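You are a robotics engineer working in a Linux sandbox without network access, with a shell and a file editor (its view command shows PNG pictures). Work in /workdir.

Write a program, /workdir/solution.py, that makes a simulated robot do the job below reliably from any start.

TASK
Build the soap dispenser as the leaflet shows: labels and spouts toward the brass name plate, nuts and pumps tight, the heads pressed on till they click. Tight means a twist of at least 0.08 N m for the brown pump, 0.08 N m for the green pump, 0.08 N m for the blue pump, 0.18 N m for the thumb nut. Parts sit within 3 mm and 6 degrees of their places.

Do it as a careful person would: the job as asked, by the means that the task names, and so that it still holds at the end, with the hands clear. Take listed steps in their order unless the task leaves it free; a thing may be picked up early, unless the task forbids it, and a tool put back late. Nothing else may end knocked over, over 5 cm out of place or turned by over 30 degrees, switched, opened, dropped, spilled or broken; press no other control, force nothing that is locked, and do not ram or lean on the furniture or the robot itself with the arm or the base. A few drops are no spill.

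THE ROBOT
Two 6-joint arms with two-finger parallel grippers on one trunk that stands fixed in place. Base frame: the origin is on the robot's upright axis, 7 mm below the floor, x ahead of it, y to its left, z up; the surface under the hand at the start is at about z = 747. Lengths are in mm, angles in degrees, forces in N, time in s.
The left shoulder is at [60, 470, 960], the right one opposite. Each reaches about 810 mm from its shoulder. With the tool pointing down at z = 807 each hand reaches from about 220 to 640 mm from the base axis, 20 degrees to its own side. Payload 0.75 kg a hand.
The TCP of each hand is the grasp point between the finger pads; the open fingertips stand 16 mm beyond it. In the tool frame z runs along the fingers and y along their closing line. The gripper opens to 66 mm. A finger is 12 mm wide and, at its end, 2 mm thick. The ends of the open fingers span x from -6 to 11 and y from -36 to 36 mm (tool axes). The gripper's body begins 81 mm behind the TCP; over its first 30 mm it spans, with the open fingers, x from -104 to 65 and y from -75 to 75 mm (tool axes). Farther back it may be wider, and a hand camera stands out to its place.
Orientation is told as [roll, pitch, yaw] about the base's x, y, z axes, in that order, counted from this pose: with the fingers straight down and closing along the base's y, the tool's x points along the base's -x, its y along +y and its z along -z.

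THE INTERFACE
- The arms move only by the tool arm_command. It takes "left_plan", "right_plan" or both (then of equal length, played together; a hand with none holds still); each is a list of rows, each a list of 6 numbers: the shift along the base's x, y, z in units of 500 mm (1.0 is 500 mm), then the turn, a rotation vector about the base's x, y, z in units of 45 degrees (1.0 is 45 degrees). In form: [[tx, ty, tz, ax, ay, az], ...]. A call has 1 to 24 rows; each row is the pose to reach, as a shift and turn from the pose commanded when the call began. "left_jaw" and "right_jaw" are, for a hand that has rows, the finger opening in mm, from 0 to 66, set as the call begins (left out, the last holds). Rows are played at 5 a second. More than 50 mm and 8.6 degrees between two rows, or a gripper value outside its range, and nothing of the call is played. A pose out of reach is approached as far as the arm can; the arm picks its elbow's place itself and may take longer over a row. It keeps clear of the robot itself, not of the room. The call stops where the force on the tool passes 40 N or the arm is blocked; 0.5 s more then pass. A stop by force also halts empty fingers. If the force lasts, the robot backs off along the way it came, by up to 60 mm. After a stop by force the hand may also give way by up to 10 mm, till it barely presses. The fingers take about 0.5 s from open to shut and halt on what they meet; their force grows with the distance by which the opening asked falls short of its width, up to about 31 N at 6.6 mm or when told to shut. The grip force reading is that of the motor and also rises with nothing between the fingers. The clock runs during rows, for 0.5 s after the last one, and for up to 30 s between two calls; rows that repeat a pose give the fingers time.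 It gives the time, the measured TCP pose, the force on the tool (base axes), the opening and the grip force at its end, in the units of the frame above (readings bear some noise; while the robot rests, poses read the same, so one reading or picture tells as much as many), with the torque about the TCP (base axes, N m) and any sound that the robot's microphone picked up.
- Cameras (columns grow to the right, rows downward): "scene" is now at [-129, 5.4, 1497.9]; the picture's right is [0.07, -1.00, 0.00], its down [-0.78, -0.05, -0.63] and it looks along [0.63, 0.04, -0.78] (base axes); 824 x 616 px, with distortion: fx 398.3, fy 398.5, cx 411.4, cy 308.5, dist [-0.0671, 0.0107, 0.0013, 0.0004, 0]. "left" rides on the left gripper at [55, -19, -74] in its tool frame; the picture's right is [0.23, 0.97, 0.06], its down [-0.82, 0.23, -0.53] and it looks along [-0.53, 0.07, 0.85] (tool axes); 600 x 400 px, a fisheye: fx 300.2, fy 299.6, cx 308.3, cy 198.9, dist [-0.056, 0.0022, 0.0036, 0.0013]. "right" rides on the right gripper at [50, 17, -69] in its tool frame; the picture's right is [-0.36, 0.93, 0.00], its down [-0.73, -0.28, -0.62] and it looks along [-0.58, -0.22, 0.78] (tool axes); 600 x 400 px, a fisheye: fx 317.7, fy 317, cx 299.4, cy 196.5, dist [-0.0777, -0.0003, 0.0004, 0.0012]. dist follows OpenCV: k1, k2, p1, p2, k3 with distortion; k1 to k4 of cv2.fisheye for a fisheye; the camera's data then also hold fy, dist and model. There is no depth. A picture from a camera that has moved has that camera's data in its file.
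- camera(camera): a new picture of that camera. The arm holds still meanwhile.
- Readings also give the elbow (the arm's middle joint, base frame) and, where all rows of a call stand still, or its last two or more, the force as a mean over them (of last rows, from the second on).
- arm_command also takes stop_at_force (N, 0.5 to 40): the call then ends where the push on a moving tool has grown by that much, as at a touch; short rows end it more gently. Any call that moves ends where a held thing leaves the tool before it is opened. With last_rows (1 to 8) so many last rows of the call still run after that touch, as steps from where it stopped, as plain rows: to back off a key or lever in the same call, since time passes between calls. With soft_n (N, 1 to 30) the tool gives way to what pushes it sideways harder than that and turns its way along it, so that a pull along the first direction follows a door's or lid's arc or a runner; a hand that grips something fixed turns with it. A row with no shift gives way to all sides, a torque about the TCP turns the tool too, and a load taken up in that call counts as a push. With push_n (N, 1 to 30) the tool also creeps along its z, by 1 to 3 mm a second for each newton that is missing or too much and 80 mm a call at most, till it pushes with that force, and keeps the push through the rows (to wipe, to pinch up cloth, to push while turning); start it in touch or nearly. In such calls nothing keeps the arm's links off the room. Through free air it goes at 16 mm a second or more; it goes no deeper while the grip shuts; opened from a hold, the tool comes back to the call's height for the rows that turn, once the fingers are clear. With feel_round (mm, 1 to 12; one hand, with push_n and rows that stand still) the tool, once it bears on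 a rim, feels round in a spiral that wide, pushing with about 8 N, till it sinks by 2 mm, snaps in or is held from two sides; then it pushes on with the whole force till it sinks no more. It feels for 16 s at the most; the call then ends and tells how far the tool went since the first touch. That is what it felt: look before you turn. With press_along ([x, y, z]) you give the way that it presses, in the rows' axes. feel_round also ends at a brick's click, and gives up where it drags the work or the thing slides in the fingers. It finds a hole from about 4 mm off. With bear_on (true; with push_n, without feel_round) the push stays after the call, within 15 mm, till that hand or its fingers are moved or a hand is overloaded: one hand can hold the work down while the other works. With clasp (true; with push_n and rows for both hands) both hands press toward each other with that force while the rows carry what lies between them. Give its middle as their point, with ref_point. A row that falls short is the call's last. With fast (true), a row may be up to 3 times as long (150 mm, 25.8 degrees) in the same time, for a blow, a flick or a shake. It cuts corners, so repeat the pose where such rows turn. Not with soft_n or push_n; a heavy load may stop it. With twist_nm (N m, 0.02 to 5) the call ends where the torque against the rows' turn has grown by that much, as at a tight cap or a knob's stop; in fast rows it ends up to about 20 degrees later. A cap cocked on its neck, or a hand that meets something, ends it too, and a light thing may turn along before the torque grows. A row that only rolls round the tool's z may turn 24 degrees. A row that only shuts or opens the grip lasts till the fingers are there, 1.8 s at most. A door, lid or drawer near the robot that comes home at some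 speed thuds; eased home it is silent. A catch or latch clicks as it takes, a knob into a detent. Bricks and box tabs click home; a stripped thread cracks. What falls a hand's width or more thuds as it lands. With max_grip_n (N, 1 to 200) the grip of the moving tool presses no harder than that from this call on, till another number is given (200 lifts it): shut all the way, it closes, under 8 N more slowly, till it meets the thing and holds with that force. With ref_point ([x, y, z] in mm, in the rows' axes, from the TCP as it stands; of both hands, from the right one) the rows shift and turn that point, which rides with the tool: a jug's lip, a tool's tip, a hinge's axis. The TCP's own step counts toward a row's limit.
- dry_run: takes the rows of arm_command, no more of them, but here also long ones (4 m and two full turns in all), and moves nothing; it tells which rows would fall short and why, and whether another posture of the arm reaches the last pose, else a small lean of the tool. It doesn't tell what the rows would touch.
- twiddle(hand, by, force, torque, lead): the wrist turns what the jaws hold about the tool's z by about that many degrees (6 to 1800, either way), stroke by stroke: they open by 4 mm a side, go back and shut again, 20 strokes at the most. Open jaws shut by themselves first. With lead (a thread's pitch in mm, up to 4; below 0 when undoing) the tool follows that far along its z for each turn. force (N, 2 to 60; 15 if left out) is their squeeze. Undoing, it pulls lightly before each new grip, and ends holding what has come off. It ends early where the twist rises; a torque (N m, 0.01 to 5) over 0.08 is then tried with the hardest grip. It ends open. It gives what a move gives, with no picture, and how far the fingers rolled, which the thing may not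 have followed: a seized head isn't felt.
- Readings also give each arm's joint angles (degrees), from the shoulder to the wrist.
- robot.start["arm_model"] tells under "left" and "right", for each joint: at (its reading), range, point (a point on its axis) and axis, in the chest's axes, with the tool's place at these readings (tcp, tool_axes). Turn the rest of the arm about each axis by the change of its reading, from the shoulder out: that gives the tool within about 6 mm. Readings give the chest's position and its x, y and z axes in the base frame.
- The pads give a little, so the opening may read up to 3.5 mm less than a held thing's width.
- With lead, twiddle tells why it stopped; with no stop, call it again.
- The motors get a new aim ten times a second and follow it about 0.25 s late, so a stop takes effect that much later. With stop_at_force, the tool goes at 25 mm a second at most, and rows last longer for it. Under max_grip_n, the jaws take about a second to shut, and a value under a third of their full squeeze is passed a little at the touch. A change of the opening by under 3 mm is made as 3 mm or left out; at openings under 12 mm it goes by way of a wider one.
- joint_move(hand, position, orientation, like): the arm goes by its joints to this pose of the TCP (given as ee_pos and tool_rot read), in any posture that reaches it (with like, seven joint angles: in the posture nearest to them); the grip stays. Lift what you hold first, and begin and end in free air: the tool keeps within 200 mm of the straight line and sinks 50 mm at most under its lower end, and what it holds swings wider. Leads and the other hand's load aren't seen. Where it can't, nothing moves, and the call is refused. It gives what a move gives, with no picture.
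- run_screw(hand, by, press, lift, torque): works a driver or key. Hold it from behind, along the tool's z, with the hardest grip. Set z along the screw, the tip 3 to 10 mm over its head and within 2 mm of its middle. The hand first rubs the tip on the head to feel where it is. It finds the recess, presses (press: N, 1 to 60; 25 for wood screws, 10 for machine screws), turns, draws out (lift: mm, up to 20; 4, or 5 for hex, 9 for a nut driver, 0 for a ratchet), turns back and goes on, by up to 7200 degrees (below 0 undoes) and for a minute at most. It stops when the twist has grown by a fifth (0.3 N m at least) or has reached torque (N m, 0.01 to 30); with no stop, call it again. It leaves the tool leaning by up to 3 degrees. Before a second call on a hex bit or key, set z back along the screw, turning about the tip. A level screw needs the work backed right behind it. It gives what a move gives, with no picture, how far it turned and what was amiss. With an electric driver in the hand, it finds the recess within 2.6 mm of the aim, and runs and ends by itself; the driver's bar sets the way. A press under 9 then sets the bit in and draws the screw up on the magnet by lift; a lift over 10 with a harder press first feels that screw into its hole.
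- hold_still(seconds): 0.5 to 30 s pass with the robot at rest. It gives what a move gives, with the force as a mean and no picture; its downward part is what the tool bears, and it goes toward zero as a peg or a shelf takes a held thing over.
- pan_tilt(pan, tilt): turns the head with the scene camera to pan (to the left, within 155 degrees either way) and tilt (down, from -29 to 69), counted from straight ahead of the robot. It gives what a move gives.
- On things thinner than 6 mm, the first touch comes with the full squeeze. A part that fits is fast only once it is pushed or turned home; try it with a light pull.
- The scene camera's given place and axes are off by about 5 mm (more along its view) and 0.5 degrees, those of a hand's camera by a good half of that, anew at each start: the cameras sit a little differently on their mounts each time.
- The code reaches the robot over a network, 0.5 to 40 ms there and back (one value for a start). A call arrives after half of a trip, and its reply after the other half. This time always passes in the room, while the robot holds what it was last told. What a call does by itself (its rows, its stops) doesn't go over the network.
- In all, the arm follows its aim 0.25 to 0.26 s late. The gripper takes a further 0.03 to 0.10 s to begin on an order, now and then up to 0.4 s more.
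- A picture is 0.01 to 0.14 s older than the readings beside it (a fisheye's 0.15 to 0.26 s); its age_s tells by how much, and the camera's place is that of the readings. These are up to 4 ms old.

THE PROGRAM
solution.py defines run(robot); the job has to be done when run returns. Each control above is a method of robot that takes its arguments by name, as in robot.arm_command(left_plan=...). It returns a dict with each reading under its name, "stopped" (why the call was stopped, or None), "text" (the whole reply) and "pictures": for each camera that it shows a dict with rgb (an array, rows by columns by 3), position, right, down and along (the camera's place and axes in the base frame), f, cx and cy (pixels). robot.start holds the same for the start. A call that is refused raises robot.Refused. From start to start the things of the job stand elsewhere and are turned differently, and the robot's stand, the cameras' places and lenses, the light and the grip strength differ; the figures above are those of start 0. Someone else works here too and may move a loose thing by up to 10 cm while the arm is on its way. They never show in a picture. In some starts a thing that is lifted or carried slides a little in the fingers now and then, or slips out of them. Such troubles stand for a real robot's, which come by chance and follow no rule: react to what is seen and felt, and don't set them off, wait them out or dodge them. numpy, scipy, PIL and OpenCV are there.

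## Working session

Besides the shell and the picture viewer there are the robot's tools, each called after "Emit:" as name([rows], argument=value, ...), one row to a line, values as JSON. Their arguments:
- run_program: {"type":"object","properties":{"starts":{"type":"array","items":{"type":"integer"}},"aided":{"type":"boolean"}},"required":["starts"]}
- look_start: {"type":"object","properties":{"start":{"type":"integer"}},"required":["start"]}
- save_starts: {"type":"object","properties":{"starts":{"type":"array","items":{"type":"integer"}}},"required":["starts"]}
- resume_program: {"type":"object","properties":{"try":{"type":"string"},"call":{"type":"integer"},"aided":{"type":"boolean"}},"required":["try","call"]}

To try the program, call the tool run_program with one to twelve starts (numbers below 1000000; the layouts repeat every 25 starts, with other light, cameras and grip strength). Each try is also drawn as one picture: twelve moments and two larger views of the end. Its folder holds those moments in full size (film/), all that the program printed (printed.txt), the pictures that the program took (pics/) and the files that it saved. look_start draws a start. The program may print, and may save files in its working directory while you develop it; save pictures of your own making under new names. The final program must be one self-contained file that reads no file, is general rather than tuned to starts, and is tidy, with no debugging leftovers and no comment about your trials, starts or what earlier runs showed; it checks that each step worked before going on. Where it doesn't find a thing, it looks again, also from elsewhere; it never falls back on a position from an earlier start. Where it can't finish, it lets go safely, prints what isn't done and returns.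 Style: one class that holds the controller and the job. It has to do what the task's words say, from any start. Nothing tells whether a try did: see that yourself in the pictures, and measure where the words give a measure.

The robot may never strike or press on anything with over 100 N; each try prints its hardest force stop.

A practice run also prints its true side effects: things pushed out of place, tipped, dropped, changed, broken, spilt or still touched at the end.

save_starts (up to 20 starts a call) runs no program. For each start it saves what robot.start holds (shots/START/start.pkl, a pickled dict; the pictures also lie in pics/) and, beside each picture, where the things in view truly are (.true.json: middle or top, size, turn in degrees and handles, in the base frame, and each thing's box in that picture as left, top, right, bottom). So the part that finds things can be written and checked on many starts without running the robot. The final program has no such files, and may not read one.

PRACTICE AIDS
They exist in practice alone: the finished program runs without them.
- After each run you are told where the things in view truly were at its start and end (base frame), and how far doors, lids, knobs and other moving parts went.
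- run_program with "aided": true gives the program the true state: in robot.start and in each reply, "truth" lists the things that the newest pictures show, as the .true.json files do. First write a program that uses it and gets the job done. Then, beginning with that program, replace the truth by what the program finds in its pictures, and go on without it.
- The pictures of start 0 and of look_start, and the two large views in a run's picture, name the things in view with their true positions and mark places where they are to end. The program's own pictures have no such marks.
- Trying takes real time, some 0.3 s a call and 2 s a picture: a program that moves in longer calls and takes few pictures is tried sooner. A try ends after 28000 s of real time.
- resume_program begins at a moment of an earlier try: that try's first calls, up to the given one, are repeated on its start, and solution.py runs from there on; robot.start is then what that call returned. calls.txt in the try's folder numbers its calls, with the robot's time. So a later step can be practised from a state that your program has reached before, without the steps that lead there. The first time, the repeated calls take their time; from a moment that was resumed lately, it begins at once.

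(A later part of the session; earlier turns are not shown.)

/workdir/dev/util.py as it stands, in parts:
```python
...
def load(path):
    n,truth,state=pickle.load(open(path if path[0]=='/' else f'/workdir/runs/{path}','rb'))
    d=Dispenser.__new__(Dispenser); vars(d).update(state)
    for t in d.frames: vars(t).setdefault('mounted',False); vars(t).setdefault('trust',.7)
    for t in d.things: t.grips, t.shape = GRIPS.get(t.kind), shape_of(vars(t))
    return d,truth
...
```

```bash
cd /workdir && cat ex/e3.py ex/e4.py ex/e5.py | cut -c1-220; grep -hE "fed|lowered|left at" runs/01[5-8]_start0/printed.txt | cut -c1-260 | tail -24
```

```text
def experiment(d):
    a=d.arms[0]; d.glide(a,shift(Z*30)@d.tool(a),6); d.stay(a,2)
    def series(name,rows,n=10,**k):
        Q=[]
        for i in range(n):
            d.call('arm_command',left_plan=[(np.array(r)/np.repeat([500,45],3)).tolist() for r in rows],**k); Q.append(np.array(d.reading['left_joint angles'])[[0,1,3,4,5,6]])
        Q=np.array(Q); print(name); print((Q-Q[0]).T.round(1))
    series('zero',[[0]*6])
    series('tiny',[[0,0,1e-3,0,0,0]])
    series('small',[[0,0,.2,0,0,0]])
    series('there and back',[[0,0,2,0,0,0],[0]*6,[0]*6])
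    series('far and back',[[0,0,15,0,0,0],[0,0,15,0,0,0],[0,0,10,0,0,0],[0,0,5,0,0,0],[0]*6,[0]*6])
    series('zero',[[0]*6]*5)
def experiment(d):
    for t,x in list(zip(d.bottles,POCKETS))[::-1]:
        seat=shift((x,0,12)); target=lambda:d.base.pose@seat
        if not t.hand:
            m=bring(d,t,target()[None],135); a=m.arm
            d.travel(a,d.solve(a,d.holding(a,shift(m.way_out.shifts[-1])@target()))); d.look(a)
        a=t.hand
        for off in ([(1,0),(-1,0),(0,1),(0,-1),(2,0),(-2,0),(0,2),(0,-2)] if x>0 else [])+[(0,0)]*3:
            align(d,a,t,target,23.5,off)
            z=lower(d,a,t,target,18,off)
            if off==(0,0) and z<21: break
            d.glide(a,shift(Z*15)@d.tool(a),4)
        lower(d,a,t,target,0,pace=3)
        d.release(a,target(),(1,1,.3,.3,.3,1.5),d.base); t.seat=seat
        d.settle(a,shift(Z*70)@d.tool(a),3); d.look(a); d.say(gap(d.pose(t),target()),tr(d,t.name),tr(d,'dispenser base'))
    d.save('bottles')
def experiment(d):
    t=d.bar
    a,seat=hover(d,t,d.base.pose@shift(Z*107.5)@turn(Z,np.array([0,180.])),50); target=lambda:d.base.pose@seat
    d.save('bar_hover')
    for k in range(4):
        feed(d,a,t,target,26.5)
        z=lower(d,a,t,target,18); d.look(a)
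        d.say('then',gap(d.pose(t),target()))
        if z<23:
            z=lower(d,a,t,target,8); d.look(a); d.say('then',gap(d.pose(t),target()),tr(d,'lock bar'))
            if z<12: break
        d.glide(a,shift(Z*25)@d.tool(a),4)
    lower(d,a,t,target,0)
    leave(d,a,t,seat,'lock bar'); d.save('bar')
    t=d.nuts[0]
    a,seat=hover(d,t,d.base.pose@shift((-116,0,113.5))@turn(Z,np.arange(0,360,30.)),50); target=lambda:d.base.pose@seat
    d.save('nut_hover')
    feed(d,a,t,target,8.5)
    lower(d,a,t,target,4); d.look(a); d.say('then',gap(d.pose(t),target()),tr(d,'thumb nut'))
    d.save('nut_on')
[88] lowered to 18 [ 2.04  0.41 18.21  0.33 -0.03 -0.06] [0.9, -1.3, 4.5]
[105] lowered to 18 [ 2.58 -3.39 25.35 -1.02 -0.82 -0.07] [0.3, -0.9, 15.8]
[116] lowered to 18 [ 1.7   1.47 17.32  0.13 -0.01  0.03] [1.0, 0.2, 3.2]
[130] lowered to 18 [ 1.41 -2.43 25.67  0.06 -0.29 -0.18] [-1.1, 0.4, 13.4]
[145] lowered to 18 [ 4.97 -0.1  24.36  0.23 -0.62  0.06] [1.4, 0.4, 15.3]
[165] lowered to 18 [-0.3  -1.99 25.6  -0.56 -0.57 -0.06] [-3.6, 3.6, 8.5]
[182] lowered to 18 [ 2.84  1.03 20.26 -0.07 -0.19  0.05] [1.4, -0.9, 3.6]
[191] lowered to 18 [ 4.36 -4.87 25.55 -0.56 -0.84 -0.2 ] [-0.3, -0.9, 12.9]
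[204] lowered to 18 [ 2.67  1.09 19.12  0.09  0.04 -0.06] [1.6, -1.6, 3.3]
[205] lowered to 0 [ 2.32  1.2   2.11 -0.03 -0.21 -0.25] [2.1, 0.0, 5.7]
[241] lowered to 18 [ 0.02 -1.29 19.64 -0.1   0.17  0.04] [5.5, -8.9, -0.6]
[242] lowered to 0 [-0.86 -1.3   1.36  0.01  0.2  -0.32] [-1.1, -1.2, 12.6]
[283] lowered to 18 [-0.23 -0.43 17.39  0.59  0.   -0.14] [-1.1, -0.5, 1.8]
[284] lowered to 0 [ 0.75 -0.64  3.23  0.35 -0.14 -0.03] [-2.7, -0.7, 15.0]
[315] fed [ 1.9  1.2 21.5] [0.8 1.2 5.2] [-1.3  1.6  0.9] [-0.4 -0.  -0.2] [-0.06 -0.09 -0.14] [1.85 1.51 0.6  1.   0.61 0.79]
[316] lowered to 18 [-1.44 -0.87 14.75  0.33 -0.2  -0.08] [3.2, -2.9, 4.5]
[318] lowered to 8 [-1.11  1.02  4.37  0.79  0.21 -0.02] [0.5, -1.2, 2.3]
[320] lowered to 0 [-0.46  0.48 -0.04  0.23  0.02  0.  ] [2.3, -3.4, 8.3]
[324] left at [-0.68  0.34 -0.2   0.26  0.1   0.18] [([347.0, 109.0, 857.0], 175.0, 0)] [([348.0, 108.0, 808.0], -5.0, 0)]
[392] fed [-0.6 -0.4 21.4] [-1.9  2.1 11. ] [-1.1  0.6  4.6] [-0.  -0.1  2.5] [-0.15  0.03 -0.19] [1.62 1.48 0.6  0.86 0.7  0.79]
[393] lowered to 4 [-0.28 -0.71  6.97 -0.25  0.01 -0.01] [-0.7, 1.3, 12.5]
```

```bash
cd /workdir && python - <<'E'
import pickle
for l in pickle.load(open('runs/030_start0/log.pkl','rb')):
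    if l[0] in (561,562): print(l[1],{k:v for k,v in l[3].items() if not k.startswith(('left','right','chest'))}.keys(), repr(l[3]['text'][-200:]), l[3].get('heard'))
for l in pickle.load(open('runs/033_start0/log.pkl','rb'))[-3:]: print(l[3]['right_opening'],l[3]['right_grasp_force'],l[3].get('heard'),l[3]['right_ee_pos'],len(l[2]['right_plan']))
E
grep -n "def make_base" -A14 src/20_shapes.py | head -3
```

```text
arm_command dict_keys(['stopped', 'text', 't', 'head pan, tilt', 'heard', 'truth']) "w a turn about the tool's z of: [320.0, -30.0]\nchest position: [-0.3, -0.0, 960.1]\nchest axes: [[1.0, 0.0, 0.0001], [0.0, 1.0, 0.0001], [-0.0001, -0.0001, 1.0]]\nhead pan, tilt: [0.1, 51.9]\nheard: snap" snap
camera dict_keys(['stopped', 'text', 'taken', 'truth']) 'taken' None
3.7 31.2 None [450.9, -500.2, 774.9] 3
3.7 30.7 None [452.8, -498.5, 785.7] 2
0.0 24.0 None [452.2, -498.2, 840.4] 6
151:def make_base():
152-    body = block((-135, -39, 0), (135, 39, 35.5), SLATE)
153-    parts = [repaint(body, (-40, -40, 9), (40, -38, 26), BRASS)]
```

```bash
cd /workdir && ls && ls src ex dev && wc -l src/* && cat build.sh mk.sh e && cat src/10_geometry.py src/20_shapes.py
```

```text
__pycache__
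build.sh
cams.py
crop.py
dev
e
ex
main.py
mk.sh
mont.py
pics
runs
shots
show.sh
solution.py
src
start0
tab.py
v
dev:
__pycache__
ba.py
ba_g.py
cams.pkl
col.pkl
col.py
col2.py
dims.py
ed.py
ff.py
fin.json
fin_out.json
fit.py
fr.py
geo.py
kin.py
kin2.py
models.py
par.json
plot.py
rob.py
shotcams.pkl
t1.py
t10.py
t11.py
t12.py
t13.py
t14.py
t15.py
t15b.py
t16.py
t17.py
t18.py
t19.py
t2.py
t20.py
t21.py
t22.py
t23.py
t3.py
t4.py
t5.py
t6.py
t7.py
t8.py
t9.py
util.py
wrap.py

ex:
common.py
e1.py
e10.py
e11.py
e12.py
e13.py
e2.py
e3.py
e4.py
e5.py
e6.py
e7.py
e8.py
e9.py
survey.py

src:
10_geometry.py
20_shapes.py
30_vision.py
40_hand.py
50_state.py
55_seeing.py
60_moving.py
65_finding.py
70_handling.py
  159 src/10_geometry.py
  212 src/20_shapes.py
  327 src/30_vision.py
   70 src/40_hand.py
  132 src/50_state.py
  176 src/55_seeing.py
  153 src/60_moving.py
   88 src/65_finding.py
  141 src/70_handling.py
 1458 total
#!/bin/bash
cd /workdir && cat src/[0-9]*.py > main.py
#!/bin/bash
# mk.sh experiment.py [checkpoint.pkl]
cd /workdir && ./build.sh && { sed '/^def run(robot):/,$d' main.py; cat dev/wrap.py; echo "RESUME = '$2'"; cat ex/common.py $1; } > solution.py && python -m py_compile solution.py
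[ -n "$2" ] && python -c "import pickle;print('call',pickle.load(open('$2','rb'))[0])"
true
#!/bin/bash
cd /workdir; PYTHONPATH=dev:$PYTHONPATH python -c "from ed import *
exec(open('/dev/stdin').read())"
"""Builds the soap dispenser: bottles, lock bar, thumb nuts, pumps and heads.

The parts are found by colour and fitted by their edges. One Kalman filter holds their poses
together with the errors of the arms and cameras, and every picture refines it. Each part is
looked at before it is gripped, in the hand, and in its place.

Lengths are in mm and angles in degrees. A pose is a 4x4 matrix, a step is a shift and a
rotation vector. Most helpers also take stacks of them.
"""
from functools import reduce
from types import SimpleNamespace as Record

import cv2
import numpy as np
from scipy.spatial.transform import Rotation

X, Y, Z = np.eye(3)
ROOM = np.eye(4)
DOWN = np.diag([-1.0, 1.0, -1.0, 1.0])


# Geometry

def length(vector):
    return np.linalg.norm(vector, axis=-1)


def unit(vector):
    return vector / np.maximum(length(vector), 1e-9)[..., None]


def shift(position):
    pose = np.tile(np.eye(4), np.shape(position)[:-1] + (1, 1))
    pose[..., :3, 3] = position
    return pose


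def turn(axis, angle=1.0):
    vector = np.radians(axis * np.asarray(angle, float)[..., None])
    size = length(vector)[..., None, None]
    skew = np.cross(np.eye(3), unit(vector)[..., None, :])
    pose = shift(0 * vector)
    pose[..., :3, :3] += np.sin(size) * skew + (1 - np.cos(size)) * skew @ skew
    return pose


def invert(pose):
    return np.linalg.inv(pose)


def carry(pose, points):
    """Points of the pose's own frame, in the frame that holds the pose."""
    points = np.asarray(points, float)
    origin = pose[..., :3, 3] if points.ndim == 1 else pose[..., None, :3, 3]
    return points @ np.swapaxes(pose[..., :3, :3], -1, -2) + origin


def nudge(pose, step):
    step = np.asarray(step, float)
    moved = turn(step[..., 3:]) @ pose
    moved[..., :3, 3] = pose[..., :3, 3] + step[..., :3]
    return moved


def gap(goal, pose):
    """The step that nudges the pose to the goal."""
    rotation = Rotation.from_matrix(goal[:3, :3] @ pose[:3, :3].T)
    return np.r_[goal[:3, 3] - pose[:3, 3], rotation.as_rotvec(degrees=True)]


def leverage(parent, pose, pivot):
    """Turns a step of a pose within its parent into a step about a pivot in the room."""
    axes = parent[:3, :3]
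    matrix = np.kron(np.eye(2), axes)
    matrix[:3, 3:] = np.radians(np.cross(axes.T, pivot - carry(parent, pose[:3, 3]))).T
    return matrix


def heading(vector):
    return np.degrees(np.arctan2(vector[..., 1], vector[..., 0]))


def slant(vector):
    """Angle between a unit vector and straight up."""
    return np.degrees(np.arccos(np.clip(vector[..., 2], -1, 1)))


def grid(*axes):
    return np.stack(np.meshgrid(*axes, indexing="ij"), -1).reshape(-1, len(axes)).astype(float)


# Arm kinematics, in the shoulder's frame. The joints are waist, shoulder, elbow, forearm roll,
# wrist bend and wrist roll; with all of them at zero the arm points straight up.

UPPER_ARM, FOREARM, HAND = 305.9, 300.0, 199.7
LOWEST = np.array([-120, -50, 17, -165, 16, -165])
HIGHEST = np.array([120, 78, 148, 165, 119, 165])
GIVE = np.array([0.3, 0.2, 0.2, 1.5, 1, 3])  # degrees for a newton metre


def forward(joints):
    """Elbow, wrist centre and tool pose."""
    waist, shoulder, elbow, roll, bend, spin = np.moveaxis(joints, -1, 0)
    upper = turn(Z, waist) @ turn(Y, shoulder) @ shift(Z * UPPER_ARM)
    fore = upper @ turn(Y, elbow) @ shift(Z * FOREARM)
    tool = fore @ turn(Z, roll) @ turn(Y, bend) @ turn(Z, spin) @ shift(Z * HAND)
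    return upper[..., :3, 3], fore[..., :3, 3], tool


def inverse(tool):
    """Joints for a tool pose, with the elbow up and the wrist bent forward."""
    wrist = carry(tool, -Z * HAND)
    span = length(wrist)
    cosine = (span ** 2 - UPPER_ARM ** 2 - FOREARM ** 2) / (2 * UPPER_ARM * FOREARM)
    elbow = np.arccos(np.clip(cosine, -1, 1))
    inner = np.arctan2(FOREARM * np.sin(elbow), UPPER_ARM + FOREARM * np.cos(elbow))
    waist, elbow = heading(wrist), np.degrees(elbow)
    shoulder = slant(unit(wrist)) - np.degrees(inner)
    hand = turn(Y, -shoulder - elbow) @ turn(Z, -waist) @ tool
    along, back = hand[..., :3, 2], hand[..., 2, :3] * (-1, 1, 1)
    return np.stack([waist, shoulder, elbow, heading(along), slant(along), heading(back)], -1)


def jacobian(joints):
    """The tool's step for a degree of each joint."""
    poses = forward(joints + 0.01 * np.eye(7, 6))[2]
    return np.array([gap(pose, poses[6]) for pose in poses[:6]]).T / 0.01


def headroom(joints):
    """How far the joints are from their limits; negative beyond them."""
    return np.minimum(joints - LOWEST, HIGHEST - joints).min(-1)


def through(corners):
    """A path through these postures, in steps that each fit into one row."""
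    path = [corners[0]]
    for start, end in zip(corners, corners[1:]):
        poses = forward(np.linspace(start, end, 5))[2]
        steps = np.array([gap(*pair) for pair in zip(poses[1:], poses)]).reshape(4, 2, 3)
        count = int(np.ceil(4 * np.max(length(steps) / (38, 6.5))))
        path += list(np.linspace(start, end, count + 1)[1:])
    return np.array(path + [corners[-1]])


def friction(joints):
    """Half the dead band of each joint's drive, and the lead that makes up for its sag."""
    elbow, wrist, tool = forward(joints)
    spans = np.array([elbow, wrist - elbow, tool[:3, 3] - wrist]) @ turn(Z, joints[0])[:3, 0]
    upper, lower = np.array([[18.6, 11.25, 3.5], [0, 11.25, 3.5]]) @ spans / 1000
    band = np.array([0.14, 0.05 + 0.11 * abs(upper), 0.22, 0.15, 0.15, 0.06])
    return band, np.array([0, -0.14 * upper, -0.2 * lower, 0, 0, 0])


def commanded(joints, lag):
    """The pose that has to be commanded for the joints to trail it by this lag."""
    return forward(joints + lag + friction(joints)[1])[2]


# Shapes. A shape has edge samples for fitting, skin samples for colour, and convex solids
# (rows of planes, negative inside) for hiding and for collisions.

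SILHOUETTE, CREASE, OPENING, FLANK = range(4)
TABLE, LABEL, PALE, SLATE, BLACK, BRASS, WOOD, BROWN, GREEN, BLUE = range(10)
MARKS = (LABEL, BRASS)
SIDES = 12


def shape(edges=(), skin=(), solids=()):
    return Record(edges=np.vstack([np.zeros((0, 15)), *edges]),
                  skin=np.vstack([np.zeros((0, 8)), *skin]),
                  solids=np.reshape(solids, (-1, SIDES + 2, 4)))


def join(*parts):
    return shape([part.edges for part in parts], [part.skin for part in parts],
                 np.concatenate([part.solids for part in parts]))


def moved(body, pose):
    edges, skin, rotation = body.edges.copy(), body.skin.copy(), pose[:3, :3].T
    edges[:, :12] = (edges[:, :12].reshape(-1, 3) @ rotation).reshape(-1, 12)
    skin[:, :6] = (skin[:, :6].reshape(-1, 3) @ rotation).reshape(-1, 6)
    edges[:, :3] += pose[:3, 3]
    skin[:, :3] += pose[:3, 3]
    return shape([edges], [skin], placed(body.solids, pose))


def placed(solids, pose, grow=0.0):
    return solids @ invert(pose) - (0, 0, 0, grow)


def thinned(body, count):
    """The same shape with about that many samples of each sort."""
    def pick(samples):
        golden = np.arange(len(samples)) * 0.618034 % 1
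        return samples[golden * len(samples) < count]
    return shape([pick(body.edges)], [pick(body.skin)], body.solids)


def rows(points, *columns):
    return np.hstack([points] + [np.ones((len(points), 1)) * np.reshape(column, (-1, width))
                                 for column, width in columns])


def spread(start, end, spacing):
    """Evenly spread values or points between two ends, and their true spacing."""
    start, end = np.asarray(start, float), np.asarray(end, float)
    size = np.linalg.norm(end - start)
    count = max(2, round(size / spacing))
    return np.linspace(start, end, 2 * count + 1)[1::2], size / count


def edge(start, end, face, other, radius=0, kind=CREASE):
    """A straight edge between two faces. A rounded one is given by its axis."""
    along = np.subtract(end, start)
    points, spacing = spread(start, end, 1.5 + length(along) / 40)
    return shape([rows(points, (unit(along), 3), (face, 3), (other, 3),
                       ((radius, kind, spacing), 3))])


def circle(count):
    return turn(Z, spread(0, 360, 360 / count)[0])[:, :3, 0]


def rim(centre, radius, up=1, rounding=0, kind=SILHOUETTE):
    outward = circle(int(8 + 2 * radius))
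    points = centre + outward * (radius - rounding) - Z * up * rounding
    return shape([rows(points, (np.cross(Z, outward), 3), (Z * up, 3), (outward, 3),
                       ((rounding, kind, 2 * np.pi * radius / len(points)), 3))])


def crease(height, radius):
    """The near side of a circular crease, which counts little from afar."""
    ring = rim(Z * height, radius, -1)
    ring.edges[:, 14] /= 3
    return ring


def solid(normals, points):
    planes = np.c_[normals, -np.sum(np.multiply(normals, points), -1)]
    return shape(solids=np.resize(planes, (SIDES + 2, 4)))


def block(low, high, paint, rounding=0, kind=CREASE):
    ends = np.array([low, high], float)
    core = ends + [[rounding], [-rounding]]
    parts = [solid(np.r_[-np.eye(3), np.eye(3)],
                   np.repeat(ends + [[0.3 * rounding], [-0.3 * rounding]], 3, 0))]
    for axis in range(3):
        one, two = (axis + 1) % 3, (axis + 2) % 3
        for near, far in grid((0, 1), (0, 1)).astype(int):
            line = core.copy()
            line[:, one], line[:, two] = core[near, one], core[far, two]
            parts.append(edge(*line, np.eye(3)[one] * (2 * near - 1),
                              np.eye(3)[two] * (2 * far - 1), rounding, kind))
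        for side in (0, 1):
            ticks = [spread(*span, 3 + np.ptp(span) / 22)[0] for span in ends.T]
            ticks[axis] = [ends[side, axis]]
            points = grid(*ticks)
            area = np.ptp(ends[:, one]) * np.ptp(ends[:, two]) / len(points)
            parts.append(shape(skin=[rows(points, (np.eye(3)[axis] * (2 * side - 1), 3),
                                          ((area, paint), 2))]))
    return join(*parts)


def rod(x, low, high, radius, paint, rounding=0, kind=SILHOUETTE):
    """An upright cylinder on the x axis."""
    foot, top, outward = np.array([x, 0, low]), np.array([x, 0, high]), circle(SIDES)
    levels, spacing = spread(foot, top, 3 + (high - low) / 22)
    wall = (levels[:, None] + outward * radius).reshape(-1, 3)
    cap = np.vstack([outward * radius * 0.4, outward * radius * 0.8])
    skin = [rows(wall, (np.tile(outward, (len(levels), 1)), 3),
                 ((2 * np.pi * radius * spacing / SIDES, paint), 2))]
    skin += [rows(centre + cap, (Z * up, 3), ((np.pi * radius ** 2 / len(cap), paint), 2))
             for centre, up in ((foot, -1), (top, 1))]
    inset = 0.97 * radius - 0.3 * rounding
    return join(shape(skin=skin),
                solid(np.r_[outward, [-Z, Z]],
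                      np.r_[foot + outward * inset, [foot, top - 0.3 * rounding * Z]]),
                *[edge(foot, top - Z * rounding, X, Y, side * radius, FLANK) for side in (-1, 1)],
                rim(top, radius, 1, rounding, kind), rim(foot, radius, -1))


def repaint(body, low, high, paint):
    points = body.skin[:, :3]
    body.skin[np.all((points >= low) & (points <= high), -1), 7] = paint
    return body


def bare(body):
    return shape(skin=[body.skin], solids=body.solids)


def finger(side):
    """A wedge on its root, counted from its half of the opening."""
    tip = np.array([[-1.4, 0, 16], [8.6, 0, 16], [8.6, 1.7, 16], [-1.4, 1.7, 16]]) * (1, side, 1)
    root = np.c_[[-16.4, 16.9, 16.9, -16.4], side * np.repeat([4.14, 20.2], 2), [-26] * 4]
    faces = side * unit(np.cross(np.roll(tip, -1, 0) - tip, tip - root))
    low, high = sorted([side * 8, side * 33])
    parts = [solid(np.r_[faces, [Z, -Z]], np.r_[tip, [tip[0], root[0]]]),
             bare(block((-18, low, -75), (28, high, -27), BLACK))]
    for k, share in enumerate((1.6, 0.85, 0.85, 0.85)):
        end = tip[k] + (root[k] - tip[k]) * share
        parts += [edge(tip[k], end, faces[k - 1], faces[k], kind=SILHOUETTE),
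                  edge(tip[k], tip[(k + 1) % 4], faces[k], Z, kind=SILHOUETTE)]
    return join(*parts)


def make_base():
    body = block((-135, -39, 0), (135, 39, 35.5), SLATE)
    parts = [repaint(body, (-40, -40, 9), (40, -38, 26), BRASS)]
    for x in POCKETS:
        repaint(body, (x - 25, -25, 35), (x + 25, 25, 36), BLACK)
        for across, along in ((X, Y), (-X, Y), (Y, X), (-Y, X)):
            middle = X * x + Z * 35.5 + across * 25
            parts.append(edge(middle - along * 25, middle + along * 25, Z, -across, kind=OPENING))
    for x in POSTS:
        parts += [rod(x, 35.5, 107.5, 6.9, PALE), bare(rod(x, 107.5, 122, 3, PALE))]
    return join(*parts)


def make_bottle(paint):
    body = block((-23.1, -23.1, 0), (23.1, 23.1, 92.7), paint, 3, SILHOUETTE)
    return join(repaint(body, (-17, -24, 33), (17, -23, 82), LABEL),
                rod(0, 97, 122, 10.5, paint), rim(Z * 122, 8.4, kind=OPENING))


def make_bar():
    body = block((-132, -20, 0), (132, 20, 6), PALE, kind=SILHOUETTE)
    for x in POCKETS:
        body.skin = body.skin[length(body.skin[:, :2] - (x, 0)) > 14]
    return join(body, *[rim((x, 0, 6), 12.7, kind=OPENING) for x in POCKETS],
                *[rim((x, 0, 6), 3.9, kind=OPENING) for x in POSTS])


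def make_pump(paint):
    return join(rod(0, 0, 18, 16, paint, 2.5), bare(rod(0, 18, 25, 8, paint)),
                rod(0, 25, 35.7, 4, PALE, 1.5), rod(0, -14, 0, 5.6, PALE),
                rod(0, -98, -19, 2, PALE),
                *[crease(*ring) for ring in ((18, 14.5), (18, 8), (25, 8), (35.7, 3))])


def make_head(paint):
    return join(rod(0, 0, 20, 12.5, paint, 2.7), crease(20, 11),
                block((-3.9, -35.8, 12.3), (3.9, -11.5, 19.7), paint, 1.5, SILHOUETTE))


def make_nut():
    return rod(0, 0, 16, 13.1, BRASS, 3.5)


def make_stand():
    parts = [block((-95, -24, 102.2), (95, 24, 110), WOOD)]
    for x in (-89, 89):
        parts += [block((x - 5.7, -24, 11), (x + 5.7, 24, 102.2), WOOD),
                  block((x - 14, -45, 0), (x + 14, 45, 11.3), WOOD)]
    return join(*parts, *[rim((x, 0, 110), 8.3, kind=OPENING) for x in (-60, 0, 60)])


def make_leaflet():
    board = moved(block((-210, 0, 0), (210, 2, 303), LABEL, kind=SILHOUETTE), turn(X, -29.2))
    return join(board, shape(solids=block((-205, 140, 0), (205, 190, 230), LABEL).solids))


POCKETS, POSTS = (-62, 0, 62), (-116, 116)
FINGERS = {side: finger(side) for side in (-1, 1)}


TABLE_TOP = solid([Z], [-1.5 * Z]).solids
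BAR_REST = block((-95, -55, -14), (95, 55, -5), WOOD).solids
```

```bash
cd /workdir && cat src/30_vision.py src/40_hand.py
```

```text
# Pictures

AREA = np.array([[180, -760], [950, 680]])


def camera_pose(picture):
    left, _, right = np.linalg.svd(np.c_[picture["right"], picture["down"], picture["along"]])
    pose = shift(picture["position"])
    pose[:3, :3] = left @ right
    return pose


def make_view(picture):
    return Record(image=cv2.GaussianBlur(picture["rgb"].astype(np.float32), (0, 0), 0.7),
                  focal=np.array([picture["f"], picture["fy"]]),
                  centre=np.array([picture["cx"], picture["cy"]]),
                  lens=np.array(picture["dist"], float), fisheye=picture["model"] == "fisheye",
                  pose=camera_pose(picture))


def project(view, points):
    local, k = carry(invert(view.pose), points), view.lens
    if view.fisheye:
        radius = np.maximum(length(local[..., :2]), 1e-9)
        angle = np.arctan2(radius, local[..., 2])
        bent = angle * np.polyval([*k[::-1], 1], np.minimum(angle ** 2, 2))
        return local[..., :2] * (bent / radius)[..., None] * view.focal + view.centre
    flat = local[..., :2] / np.maximum(local[..., 2:], 1)
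    square = np.minimum(np.sum(flat ** 2, -1, keepdims=True), 2.5)
    bent = flat * (np.polyval([k[4], k[1], k[0], 1], square) + 2 * flat @ k[[[3], [2]]])
    return (bent + square * k[[3, 2]]) * view.focal + view.centre


def rays(view, pixels):
    matrix = np.r_[np.c_[np.diag(view.focal), view.centre], [Z]]
    undistort = cv2.fisheye.undistortPoints if view.fisheye else cv2.undistortPoints
    flat = undistort(np.reshape(pixels, (-1, 1, 2)).astype(float), matrix, view.lens)[:, 0]
    return unit(np.c_[flat, np.ones(len(flat))]) @ view.pose[:3, :3].T


def inside(view, pixels):
    size = np.array(view.image.shape[1::-1])
    good = np.all((pixels > 3) & (pixels < size - 4), -1)
    return good & (length(pixels - size / 2) < 0.48 * size[0]) if view.fisheye else good


def sample(image, pixels):
    if not pixels.size:
        return np.zeros(pixels.shape[:-1] + image.shape[2:])
    where = pixels.reshape(-1, pixels.shape[-2], 2).astype(np.float32)
    values = cv2.remap(image, where, None, cv2.INTER_LINEAR)
    return values.reshape(pixels.shape[:-1] + image.shape[2:])


def cells(view, pixels):
    """Row and column of each pixel; those outside fall on the picture's blank border."""
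    height, width = view.image.shape[:2]
    whole = np.clip(pixels + 0.5, 0, (width - 1, height - 1)).astype(int)
    return whole[..., 1], whole[..., 0]


def hidden(solids, eye, points):
    """Which points a solid hides from the eye."""
    planes = solids.reshape(-1, 4).astype(np.float32)
    start = (planes[:, :3] @ eye + planes[:, 3]).astype(np.float32)
    end = points.astype(np.float32) @ planes[:, :3].T + planes[:, 3]
    crossing = start / np.where(start == end, 1e-9, start - end)
    enter = np.where(start > 0, np.where(end > 0, 2, crossing), 0)
    leave = np.where((start <= 0) & (end > 0), crossing, 1)
    size = (len(points), len(solids), SIDES + 2)
    return np.any(enter.reshape(size).max(-1) < leave.reshape(size).min(-1), -1)


def sight(view, solids, points, normals):
    """How well the view shows each point of a surface, from 0 to 1."""
    ray = view.pose[:3, 3] - points
    quality = np.clip(2 * np.sum(unit(ray) * normals, -1) - 0.4, 0, 1)
    quality *= np.minimum(view.focal[0] / length(ray), 1) * inside(view, project(view, points))
    quality[quality > 0] *= ~hidden(solids, view.pose[:3, 3], points[quality > 0])
    return quality


def outline(edges, eye):
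    """Where the edge samples lie as seen from the eye, and which of them show."""
    point, along, face, other = np.split(edges[:, :12], 4, 1)
    radius, kind = edges[:, 12], edges[:, 13]
    ray = unit(eye - point)
    one, two = np.sum(face * ray, -1), np.sum(other * ray, -1)
    outward = unit(np.cross(along, ray))
    sign = np.where(kind == FLANK, 1, np.sign(np.sum((face + other) * outward, -1)))
    shows = np.select([kind == SILHOUETTE, kind == CREASE, kind == OPENING],
                      [one * two < 0, np.maximum(one, two) > 0, one > 0.08], True)
    return point + outward * (sign * radius)[..., None], shows


def visible(view, body, pose, screens):
    """The samples of a body that show in the picture, past the solids in front of it."""
    eye = carry(invert(pose), view.pose[:3, 3])
    solids = np.r_[placed(body.solids, pose, -0.6), screens]

    def clear(points, shows):
        points = carry(pose, points)
        shows &= inside(view, project(view, points))
        shows[shows] = ~hidden(solids, view.pose[:3, 3], points[shows])
        return shows

    return shape([body.edges[clear(*outline(body.edges, eye))]],
                 [body.skin[clear(body.skin[:, :3], footprint(body.skin, eye) > 0)]])


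def footprint(skin, eye):
    """The solid angle of each skin sample. Glancing faces mirror the room and count less."""
    ray = eye - skin[:, :3]
    facing = np.sum(unit(ray) * skin[:, 3:6], -1)
    return skin[:, 6] * np.maximum(facing - 0.25, 0) / np.sum(ray ** 2, -1)


def trace(view, edges, pose):
    """Edge samples in the room and in the picture, with their normals and weights there."""
    points = carry(pose, outline(edges, carry(invert(pose), view.pose[:3, 3]))[0])
    pixels = project(view, points)
    along = project(view, points + edges[:, 3:6] @ pose[:3, :3].T * 0.1) - pixels
    weight = np.minimum(length(along) * edges[:, 14] * 10 / 4, 1)
    return points, pixels, unit(along[:, ::-1] * (-1, 1)), weight


def match(view, pixels, normals, reach):
    """How far the picture's edges lie along the normals, and how sure each one is."""
    offsets = np.arange(-np.ceil(2.5 * reach) - 2, np.ceil(2.5 * reach) + 2.1, 0.5)
    colours = sample(view.image, pixels[:, None] + normals[:, None] * offsets[:, None])
    slope = length(colours[:, 2:] - colours[:, :-2])
    before, middle, after = slope[:, :-2], slope[:, 1:-1], slope[:, 2:]
    fine = 0.25 * (before - after) / np.minimum(before - 2 * middle + after, -1e-6)
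    places = offsets[2:-2] + np.clip(fine, -0.5, 0.5)
    votes = ((middle > before) & (middle >= after)) * (middle ** 2 / (middle ** 2 + 50)) ** 2
    votes = votes * np.sqrt(middle / 20) * np.exp(-0.5 * (places / reach) ** 2)
    total = votes.sum(-1)
    return np.sum(votes * places, -1) / (total + 1e-9), total / (total + 0.15)


def slopes(view, points, pixels, normals, pivot):
    """How far each edge moves along its normal for a step of its body about the pivot."""
    moved = project(view, points + 0.1 * np.eye(3)[:, None]) - pixels
    gradient = np.sum(moved * normals, -1).T * 10
    return np.c_[gradient, np.radians(np.cross(points - pivot, gradient))]


# Colour. A tint is the log of red over green, of blue over green and of the brightness, all
# against the table's, which takes out the light and the camera's cast. Each paint has a mean
# tint, a tolerance, and the paints that it can't be told from.

PAINTS = {
    TABLE: ((0, 0, -0.15), (0.025, 0.03, 0.25), [LABEL]),
    LABEL: ((-0.01, 0.06, -0.05), (0.04, 0.07, 0.2), [TABLE, PALE]),
    PALE: ((-0.035, 0.11, 0), (0.04, 0.07, 0.25), [LABEL]),
    SLATE: ((-0.08, 0.18, -0.85), (0.05, 0.08, 0.3), []),
    BLACK: ((-0.04, 0.14, -1.8), (0.06, 0.1, 0.35), [SLATE]),
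    BRASS: ((0.14, -0.47, -0.55), (0.05, 0.13, 0.3), []),
    WOOD: ((0.19, -0.2, -0.65), (0.06, 0.09, 0.35), [BROWN]),
    BROWN: ((0.37, -0.27, -0.85), (0.11, 0.16, 0.35), [WOOD]),
    GREEN: ((-0.29, -0.15, -0.7), (0.11, 0.09, 0.35), []),
    BLUE: ((-0.34, 0.43, -0.7), (0.13, 0.12, 0.35), []),
}


def tints(colours):
    return np.log(colours + 4) @ np.float32([[1, 0, 1 / 3], [-1, -1, 1 / 3], [0, 1, 1 / 3]])


def appraise(view, table_tint):
    """Maps the evidence for each paint (-1 to 1) and for edges, by their doubled angle."""
    height, width = view.image.shape[:2]
    valid = inside(view, grid(range(height), range(width))[:, ::-1]).reshape(height, width)
    tint = np.moveaxis(tints(view.image) - np.float32(table_tint), -1, 0).copy()
    distance = np.array([np.sqrt(sum(((channel - centre) / tolerance) ** 2
                                     for channel, centre, tolerance in zip(tint, *paint[:2])))
                         for paint in PAINTS.values()])
    view.paints = np.empty_like(distance)
    for paint, (_, _, akin) in PAINTS.items():
        rivals = [other for other in PAINTS if other != paint and other not in akin]
        nearest = np.minimum(distance[rivals].min(0), 5)
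        view.paints[paint] = np.clip(nearest - distance[paint], -1, 1) * valid
    glare = valid & (tint[2] > -0.35) & (distance[TABLE] > 2.5)
    view.paints[SLATE:] = np.maximum(view.paints[SLATE:], np.where(glare, 0.15, -1))
    across, down = cv2.Sobel(view.image, -1, 1, 0) / 8, cv2.Sobel(view.image, -1, 0, 1) / 8
    power = np.sum(across ** 2 + down ** 2, -1) + 40
    grain = np.dstack([np.sum(down ** 2 - across ** 2, -1), -2 * np.sum(across * down, -1)])
    grain *= (valid / power)[..., None]
    view.grain = 0.6 * (cv2.GaussianBlur(grain, (0, 0), 0.8) + cv2.GaussianBlur(grain, (0, 0), 3))


def likeness(view, body, paint, poses):
    """How well the picture suits the body at each pose: in colour, border and edges."""
    points, shows = outline(body.edges, carry(invert(poses), view.pose[:3, 3])[..., None, :])
    pixels = project(view, carry(poses, points))
    along = project(view, carry(poses, points + body.edges[:, 3:6])) - pixels
    span, (u, v) = shows * length(along) * body.edges[:, 14], np.moveaxis(unit(along), -1, 0)
    grain = view.grain[cells(view, pixels)]
    edges = grain[..., 0] * (u * u - v * v) + grain[..., 1] * 2 * u * v
    one, other = (view.paints[paint][cells(view, pixels + np.stack([-v, u], -1) * side)]
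                  for side in (-2.5, 2.5))
    return (0.3 * colouring(view, body, poses)
            + np.sum(span * (0.5 * edges + 0.1 * abs(one - other)), -1) / (span.sum(-1) + 1e-9))


def colouring(view, body, poses, paint=None):
    """The mean evidence for the skin's own paints, or for another one."""
    area = footprint(body.skin, carry(invert(poses), view.pose[:3, 3])[..., None, :])
    where = cells(view, project(view, carry(poses, body.skin[:, :3])))
    evidence = view.paints[(paint or body.skin[:, 7].astype(int), *where)]
    return np.sum(area * evidence, -1) / (area.sum(-1) + 1e-12)


def climb(score, poses, jitter, random):
    """Improves the best of the poses by random steps, which the jitter matrix shapes."""
    scores = score(poses)
    for count, scale in zip((24, 16, 10, 6, 4, 3, 2, 2, 1), np.geomspace(1, 0.08, 9)):
        poses = poses[np.argsort(-scores)[:count]]
        steps = random.normal(0, scale, (len(poses), 12 + 80 // count, 6)) @ jitter
        steps[:, 0] = 0
        trials = nudge(poses[:, None], steps)
        scores = score(trials)
        poses, scores = trials[np.arange(len(poses)), scores.argmax(1)], scores.max(1)
    return poses[0]


def edge_pull(view, edges, pose, reach):
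    """What the edges tell about a step of their body, allowing for the model's own errors."""
    points, pixels, normals, weight = trace(view, edges, pose)
    offsets, sure = match(view, pixels, normals, reach)
    rates = slopes(view, points, pixels, normals, pose[:3, 3])
    weighted = rates.T * weight * sure / (0.6 * reach) ** 2
    ray = points.mean(0) - view.pose[:3, 3]
    size = 2 * length(points - points.mean(0)).mean() + 1
    errors = np.diag(np.repeat([0.1 + length(ray) / 1000, 10 / size], 3) ** 2)
    errors[:3, :3] += np.outer(ray, ray) * (0.5 * length(ray) / view.focal[0] / size) ** 2
    lever = leverage(ROOM, shift(points.mean(0)), pose[:3, 3])
    damping = np.linalg.inv(np.eye(6) + weighted @ rates @ lever @ errors @ lever.T)
    return damping @ weighted @ rates, damping @ weighted @ offsets


def fit_edges(view, body, pose, expected, doubt, screens):
    """Draws a pose onto the picture's edges, held loosely to the expected one."""
    part = visible(view, body, pose, screens)
    if extent(view, part, pose) > 5:
        for reach in (2.5, 2, 1.5, 1.2, 1, 1, 1):
            weights, force = edge_pull(view, part.edges, pose, reach)
            pose = nudge(pose, np.linalg.solve(np.eye(6) + doubt @ weights,
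                                               doubt @ force + gap(expected, pose)))
        part = visible(view, body, pose, screens)
    fit, seen = agreement(view, part, pose), share(view, part, body, pose)
    return Record(pose=pose, part=part, fit=fit, share=seen,
                  worth=fit * min(0.5 + seen, 1) * min(0.6 + extent(view, part, pose) / 100, 1))


def extent(view, body, pose):
    """The length of the edges in the picture, in stretches of four pixels."""
    return trace(view, body.edges, pose)[3].sum()


def agreement(view, body, pose):
    """Near 1 where the visible samples find both their colour and their edges."""
    _, pixels, normals, weight = trace(view, body.edges, pose)
    if weight.sum() < 5:
        return 0
    across = np.c_[normals[:, 1] ** 2 - normals[:, 0] ** 2, -2 * normals.prod(-1)]
    aligned = np.sum(unit(view.grain[cells(view, pixels)]) * across, -1) > 0.5
    edges = np.average(match(view, pixels, normals, 0.8)[1] * aligned, weights=weight)
    return edges * np.clip(0.6 + colouring(view, body, pose), 0, 1)


def share(view, part, whole, pose):
    """How much of the side that faces the camera is in sight."""
    eye = carry(invert(pose), view.pose[:3, 3])
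    return footprint(part.skin, eye).sum() / footprint(whole.skin, eye).sum()


def marking(view, body, paint, pose, screens):
    """Pixels that speak for the label or name plate at this pose; negative if against it.

    The mark is told by its paint, or by how its hue differs from the face around it.
    """
    face = shape(skin=[body.skin[body.skin[:, 4] == -1]], solids=body.solids)
    face = visible(view, face, pose, screens).skin
    mark, around = face[np.isin(face[:, 7], MARKS)], face[face[:, 7] == paint]
    if min(len(mark), len(around)) < 6:
        return 0
    hues = [np.median(tints(sample(view.image, project(view, carry(pose, part[:, :3])))), 0)[:2]
            for part in (mark, around)]
    expected = np.subtract(PAINTS[int(mark[0, 7])][0], PAINTS[paint][0])[:2]
    contrast = (hues[0] - hues[1]) @ expected / (expected @ expected)
    area = footprint(mark, carry(invert(pose), view.pose[:3, 3])).sum() * view.focal.prod()
    return area * np.clip(4 * contrast - 1.2, colouring(view, shape(skin=[mark]), pose), 1)


def blank(view, bodies):
    """A copy of the view without the colour that these bodies account for."""
    mask = np.zeros(view.image.shape[:2], np.uint8)
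    for body, pose, paint in bodies:
        skin = body.skin[body.skin[:, 7] == paint]
        points = carry(pose, skin[:, :3])
        radii = 1.5 + 0.7 * np.sqrt(skin[:, 6]) * view.focal[0] / length(points - view.pose[:3, 3])
        for pixel, radius in zip(project(view, points).clip(-99, 9999).round(), radii):
            cv2.circle(mask, pixel.astype(int), int(radius), 1, -1)
    return Record(**{**vars(view), "paints": np.where(mask, np.minimum(view.paints, 0),
                                                      view.paints)})


def in_area(points):
    return np.all((points[..., :2] > AREA[0]) & (points[..., :2] < AREA[1]), -1)


def guesses(view, thing, rests, yaws, screens, random):
    """Resting poses that each put some of the thing's paint on a pixel of that paint."""
    mask = view.paints[thing.paint] > 0.5
    if mask.sum() < 12:
        return np.zeros((0, 4, 4))
    _, blobs, stats, _ = cv2.connectedComponentsWithStats(mask.astype(np.uint8))
    odds = np.maximum(stats[blobs[mask], cv2.CC_STAT_AREA], 100) ** -0.3
    ray = rays(view, random.choice(np.argwhere(mask)[:, ::-1], 12000, p=odds / odds.sum()))
    poses = turn(Z, random.uniform(*yaws, len(ray))) @ random.choice(rests, len(ray))
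    spots = random.choice(thing.shape.skin[thing.shape.skin[:, 7] == thing.paint, :3], len(ray))
    spots, eye = carry(poses, spots[:, None])[:, 0], view.pose[:3, 3]
    hits = eye + ray * ((spots - eye)[:, 2] / np.minimum(ray[:, 2], -1e-3))[:, None]
    fine = np.flatnonzero(in_area(hits))[:3000]
    fine = fine[~hidden(screens, eye, hits[fine])][:1500]
    return shift(hits[fine] - spots[fine]) @ poses[fine]


# The hand as balls (centre and radius) for collisions, and the ways to grip each part

FINGER_BALLS = np.array([(x, 1.2 + 0.27 * depth, 16 - depth, 1.9 + 0.19 * depth)
                         for depth in (2, 6, 11, 18, 26, 36)
                         for x in (-2 - 0.15 * depth, 3, 8.5)]
                        + [(x, 19, z, 16) for x in (-12, 14) for z in (-40, -60)])
PALM_BALLS = np.array([(x, y, -88, 21) for x in (-15, 6) for y in range(-66, 67, 22)]
                      + [(52, y, -80, 22) for y in (-18, 0, 18)]
                      + [(x, y, -114, 31) for x in (-55, -98) for y in (-9, 9)]
                      + [(0, 0, z, 46) for z in (-130, -165, -200)])
TILTS, ROUND = np.arange(-153, 154, 9), np.arange(0, 360, 10)
STEEP = TILTS[abs(TILTS) < 60]


def hand_balls(opening):
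    balls = FINGER_BALLS + (0, opening / 2, 0, 0)
    return np.r_[balls, balls * (1, -1, 1, 1), PALM_BALLS]


def hull(thing, pose):
    """Balls on the edges of a thing at this pose."""
    points = carry(pose, thinned(thing.shape, 60).edges[:, :3])
    return np.c_[points, np.full(len(points), 3)]


def clearance(solids, points):
    """The distance of each point from the nearest solid."""
    flat = np.c_[points.reshape(-1, 3), np.ones(points.size // 3)].T.astype(np.float32)
    planes = np.swapaxes(solids, 0, 1).astype(np.float32)
    return reduce(np.maximum, (side @ flat for side in planes)).min(0).reshape(points.shape[:-1])


def strain(joints):
    """How awkward a posture is; endless beyond the joints' limits."""
    nearness = np.exp(np.minimum(np.maximum(LOWEST - joints, joints - HIGHEST), 0) / 7)
    cost = nearness.sum(-1) + (joints[..., 3] / 100) ** 2 + (joints[..., 5] / 400) ** 2
    return np.where(headroom(joints) < 0, np.inf, cost)


def grips(width, yaws, tilts, z, x=(0,), y=(0,), cost=0, final=False):
    """Tool poses that pinch a thing at these places. Only final grips are used to mount it."""
    table = grid(x, y, z, yaws, tilts)
    poses = (shift(table[:, :3]) @ turn(Z, table[:, 3]) @ turn(Y, table[:, 4]) @ DOWN
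             @ shift((-3.5 * any(tilts), 0, -11)))
    return [Record(pose=pose, width=width, jaw=min(width + 14, 66), final=final,
                   cost=cost + (row[2] != z[0]) / 4) for pose, row in zip(poses, table)]


def across(limit, middle=0):
    """The yaws within a limit of the middle one, or of its opposite."""
    return ROUND[abs((ROUND - middle + 90) % 180 - 90) <= limit]


GRIPS = dict(
    stand=grips(48, across(0), STEEP, [104])
    + grips(11, across(0, 90), STEEP, [50, 40], (-89, 89), (-17, 17), 1),
    base=grips(12, across(0, 90), STEEP, [28], (-31, 31), (-6, 6))
    + grips(14, across(0), STEEP, [28], (-6, 6), (-32, 32)),
    bottle=grips(46, across(0), (-12, 0, 12), [77], final=True)
    + grips(46, ROUND[::9], TILTS, [77]) + grips(21, ROUND, STEEP, [110]),
    bar=grips(40, across(0), (-15, 0, 15), [2.5, 6], final=True)
    + grips(40, across(0), STEEP, [6], (0, -30, 30)),
    nut=grips(26, ROUND, [0], [8], final=True) + grips(26, ROUND, TILTS, [8, 11]),
    pump=grips(32, across(20), (-70, -60, -50, -40, 40, 50, 60, 70), [9], final=True)
    + grips(32, across(20), TILTS, [9]) + grips(8, across(60), TILTS, [32], cost=1)
    + grips(4, across(60), TILTS, [-30, -60, -88], cost=1),
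    head=grips(25, across(0, 90), [0], [9], final=True)
    + grips(25, across(50, 90), TILTS, [10, 13]))
```

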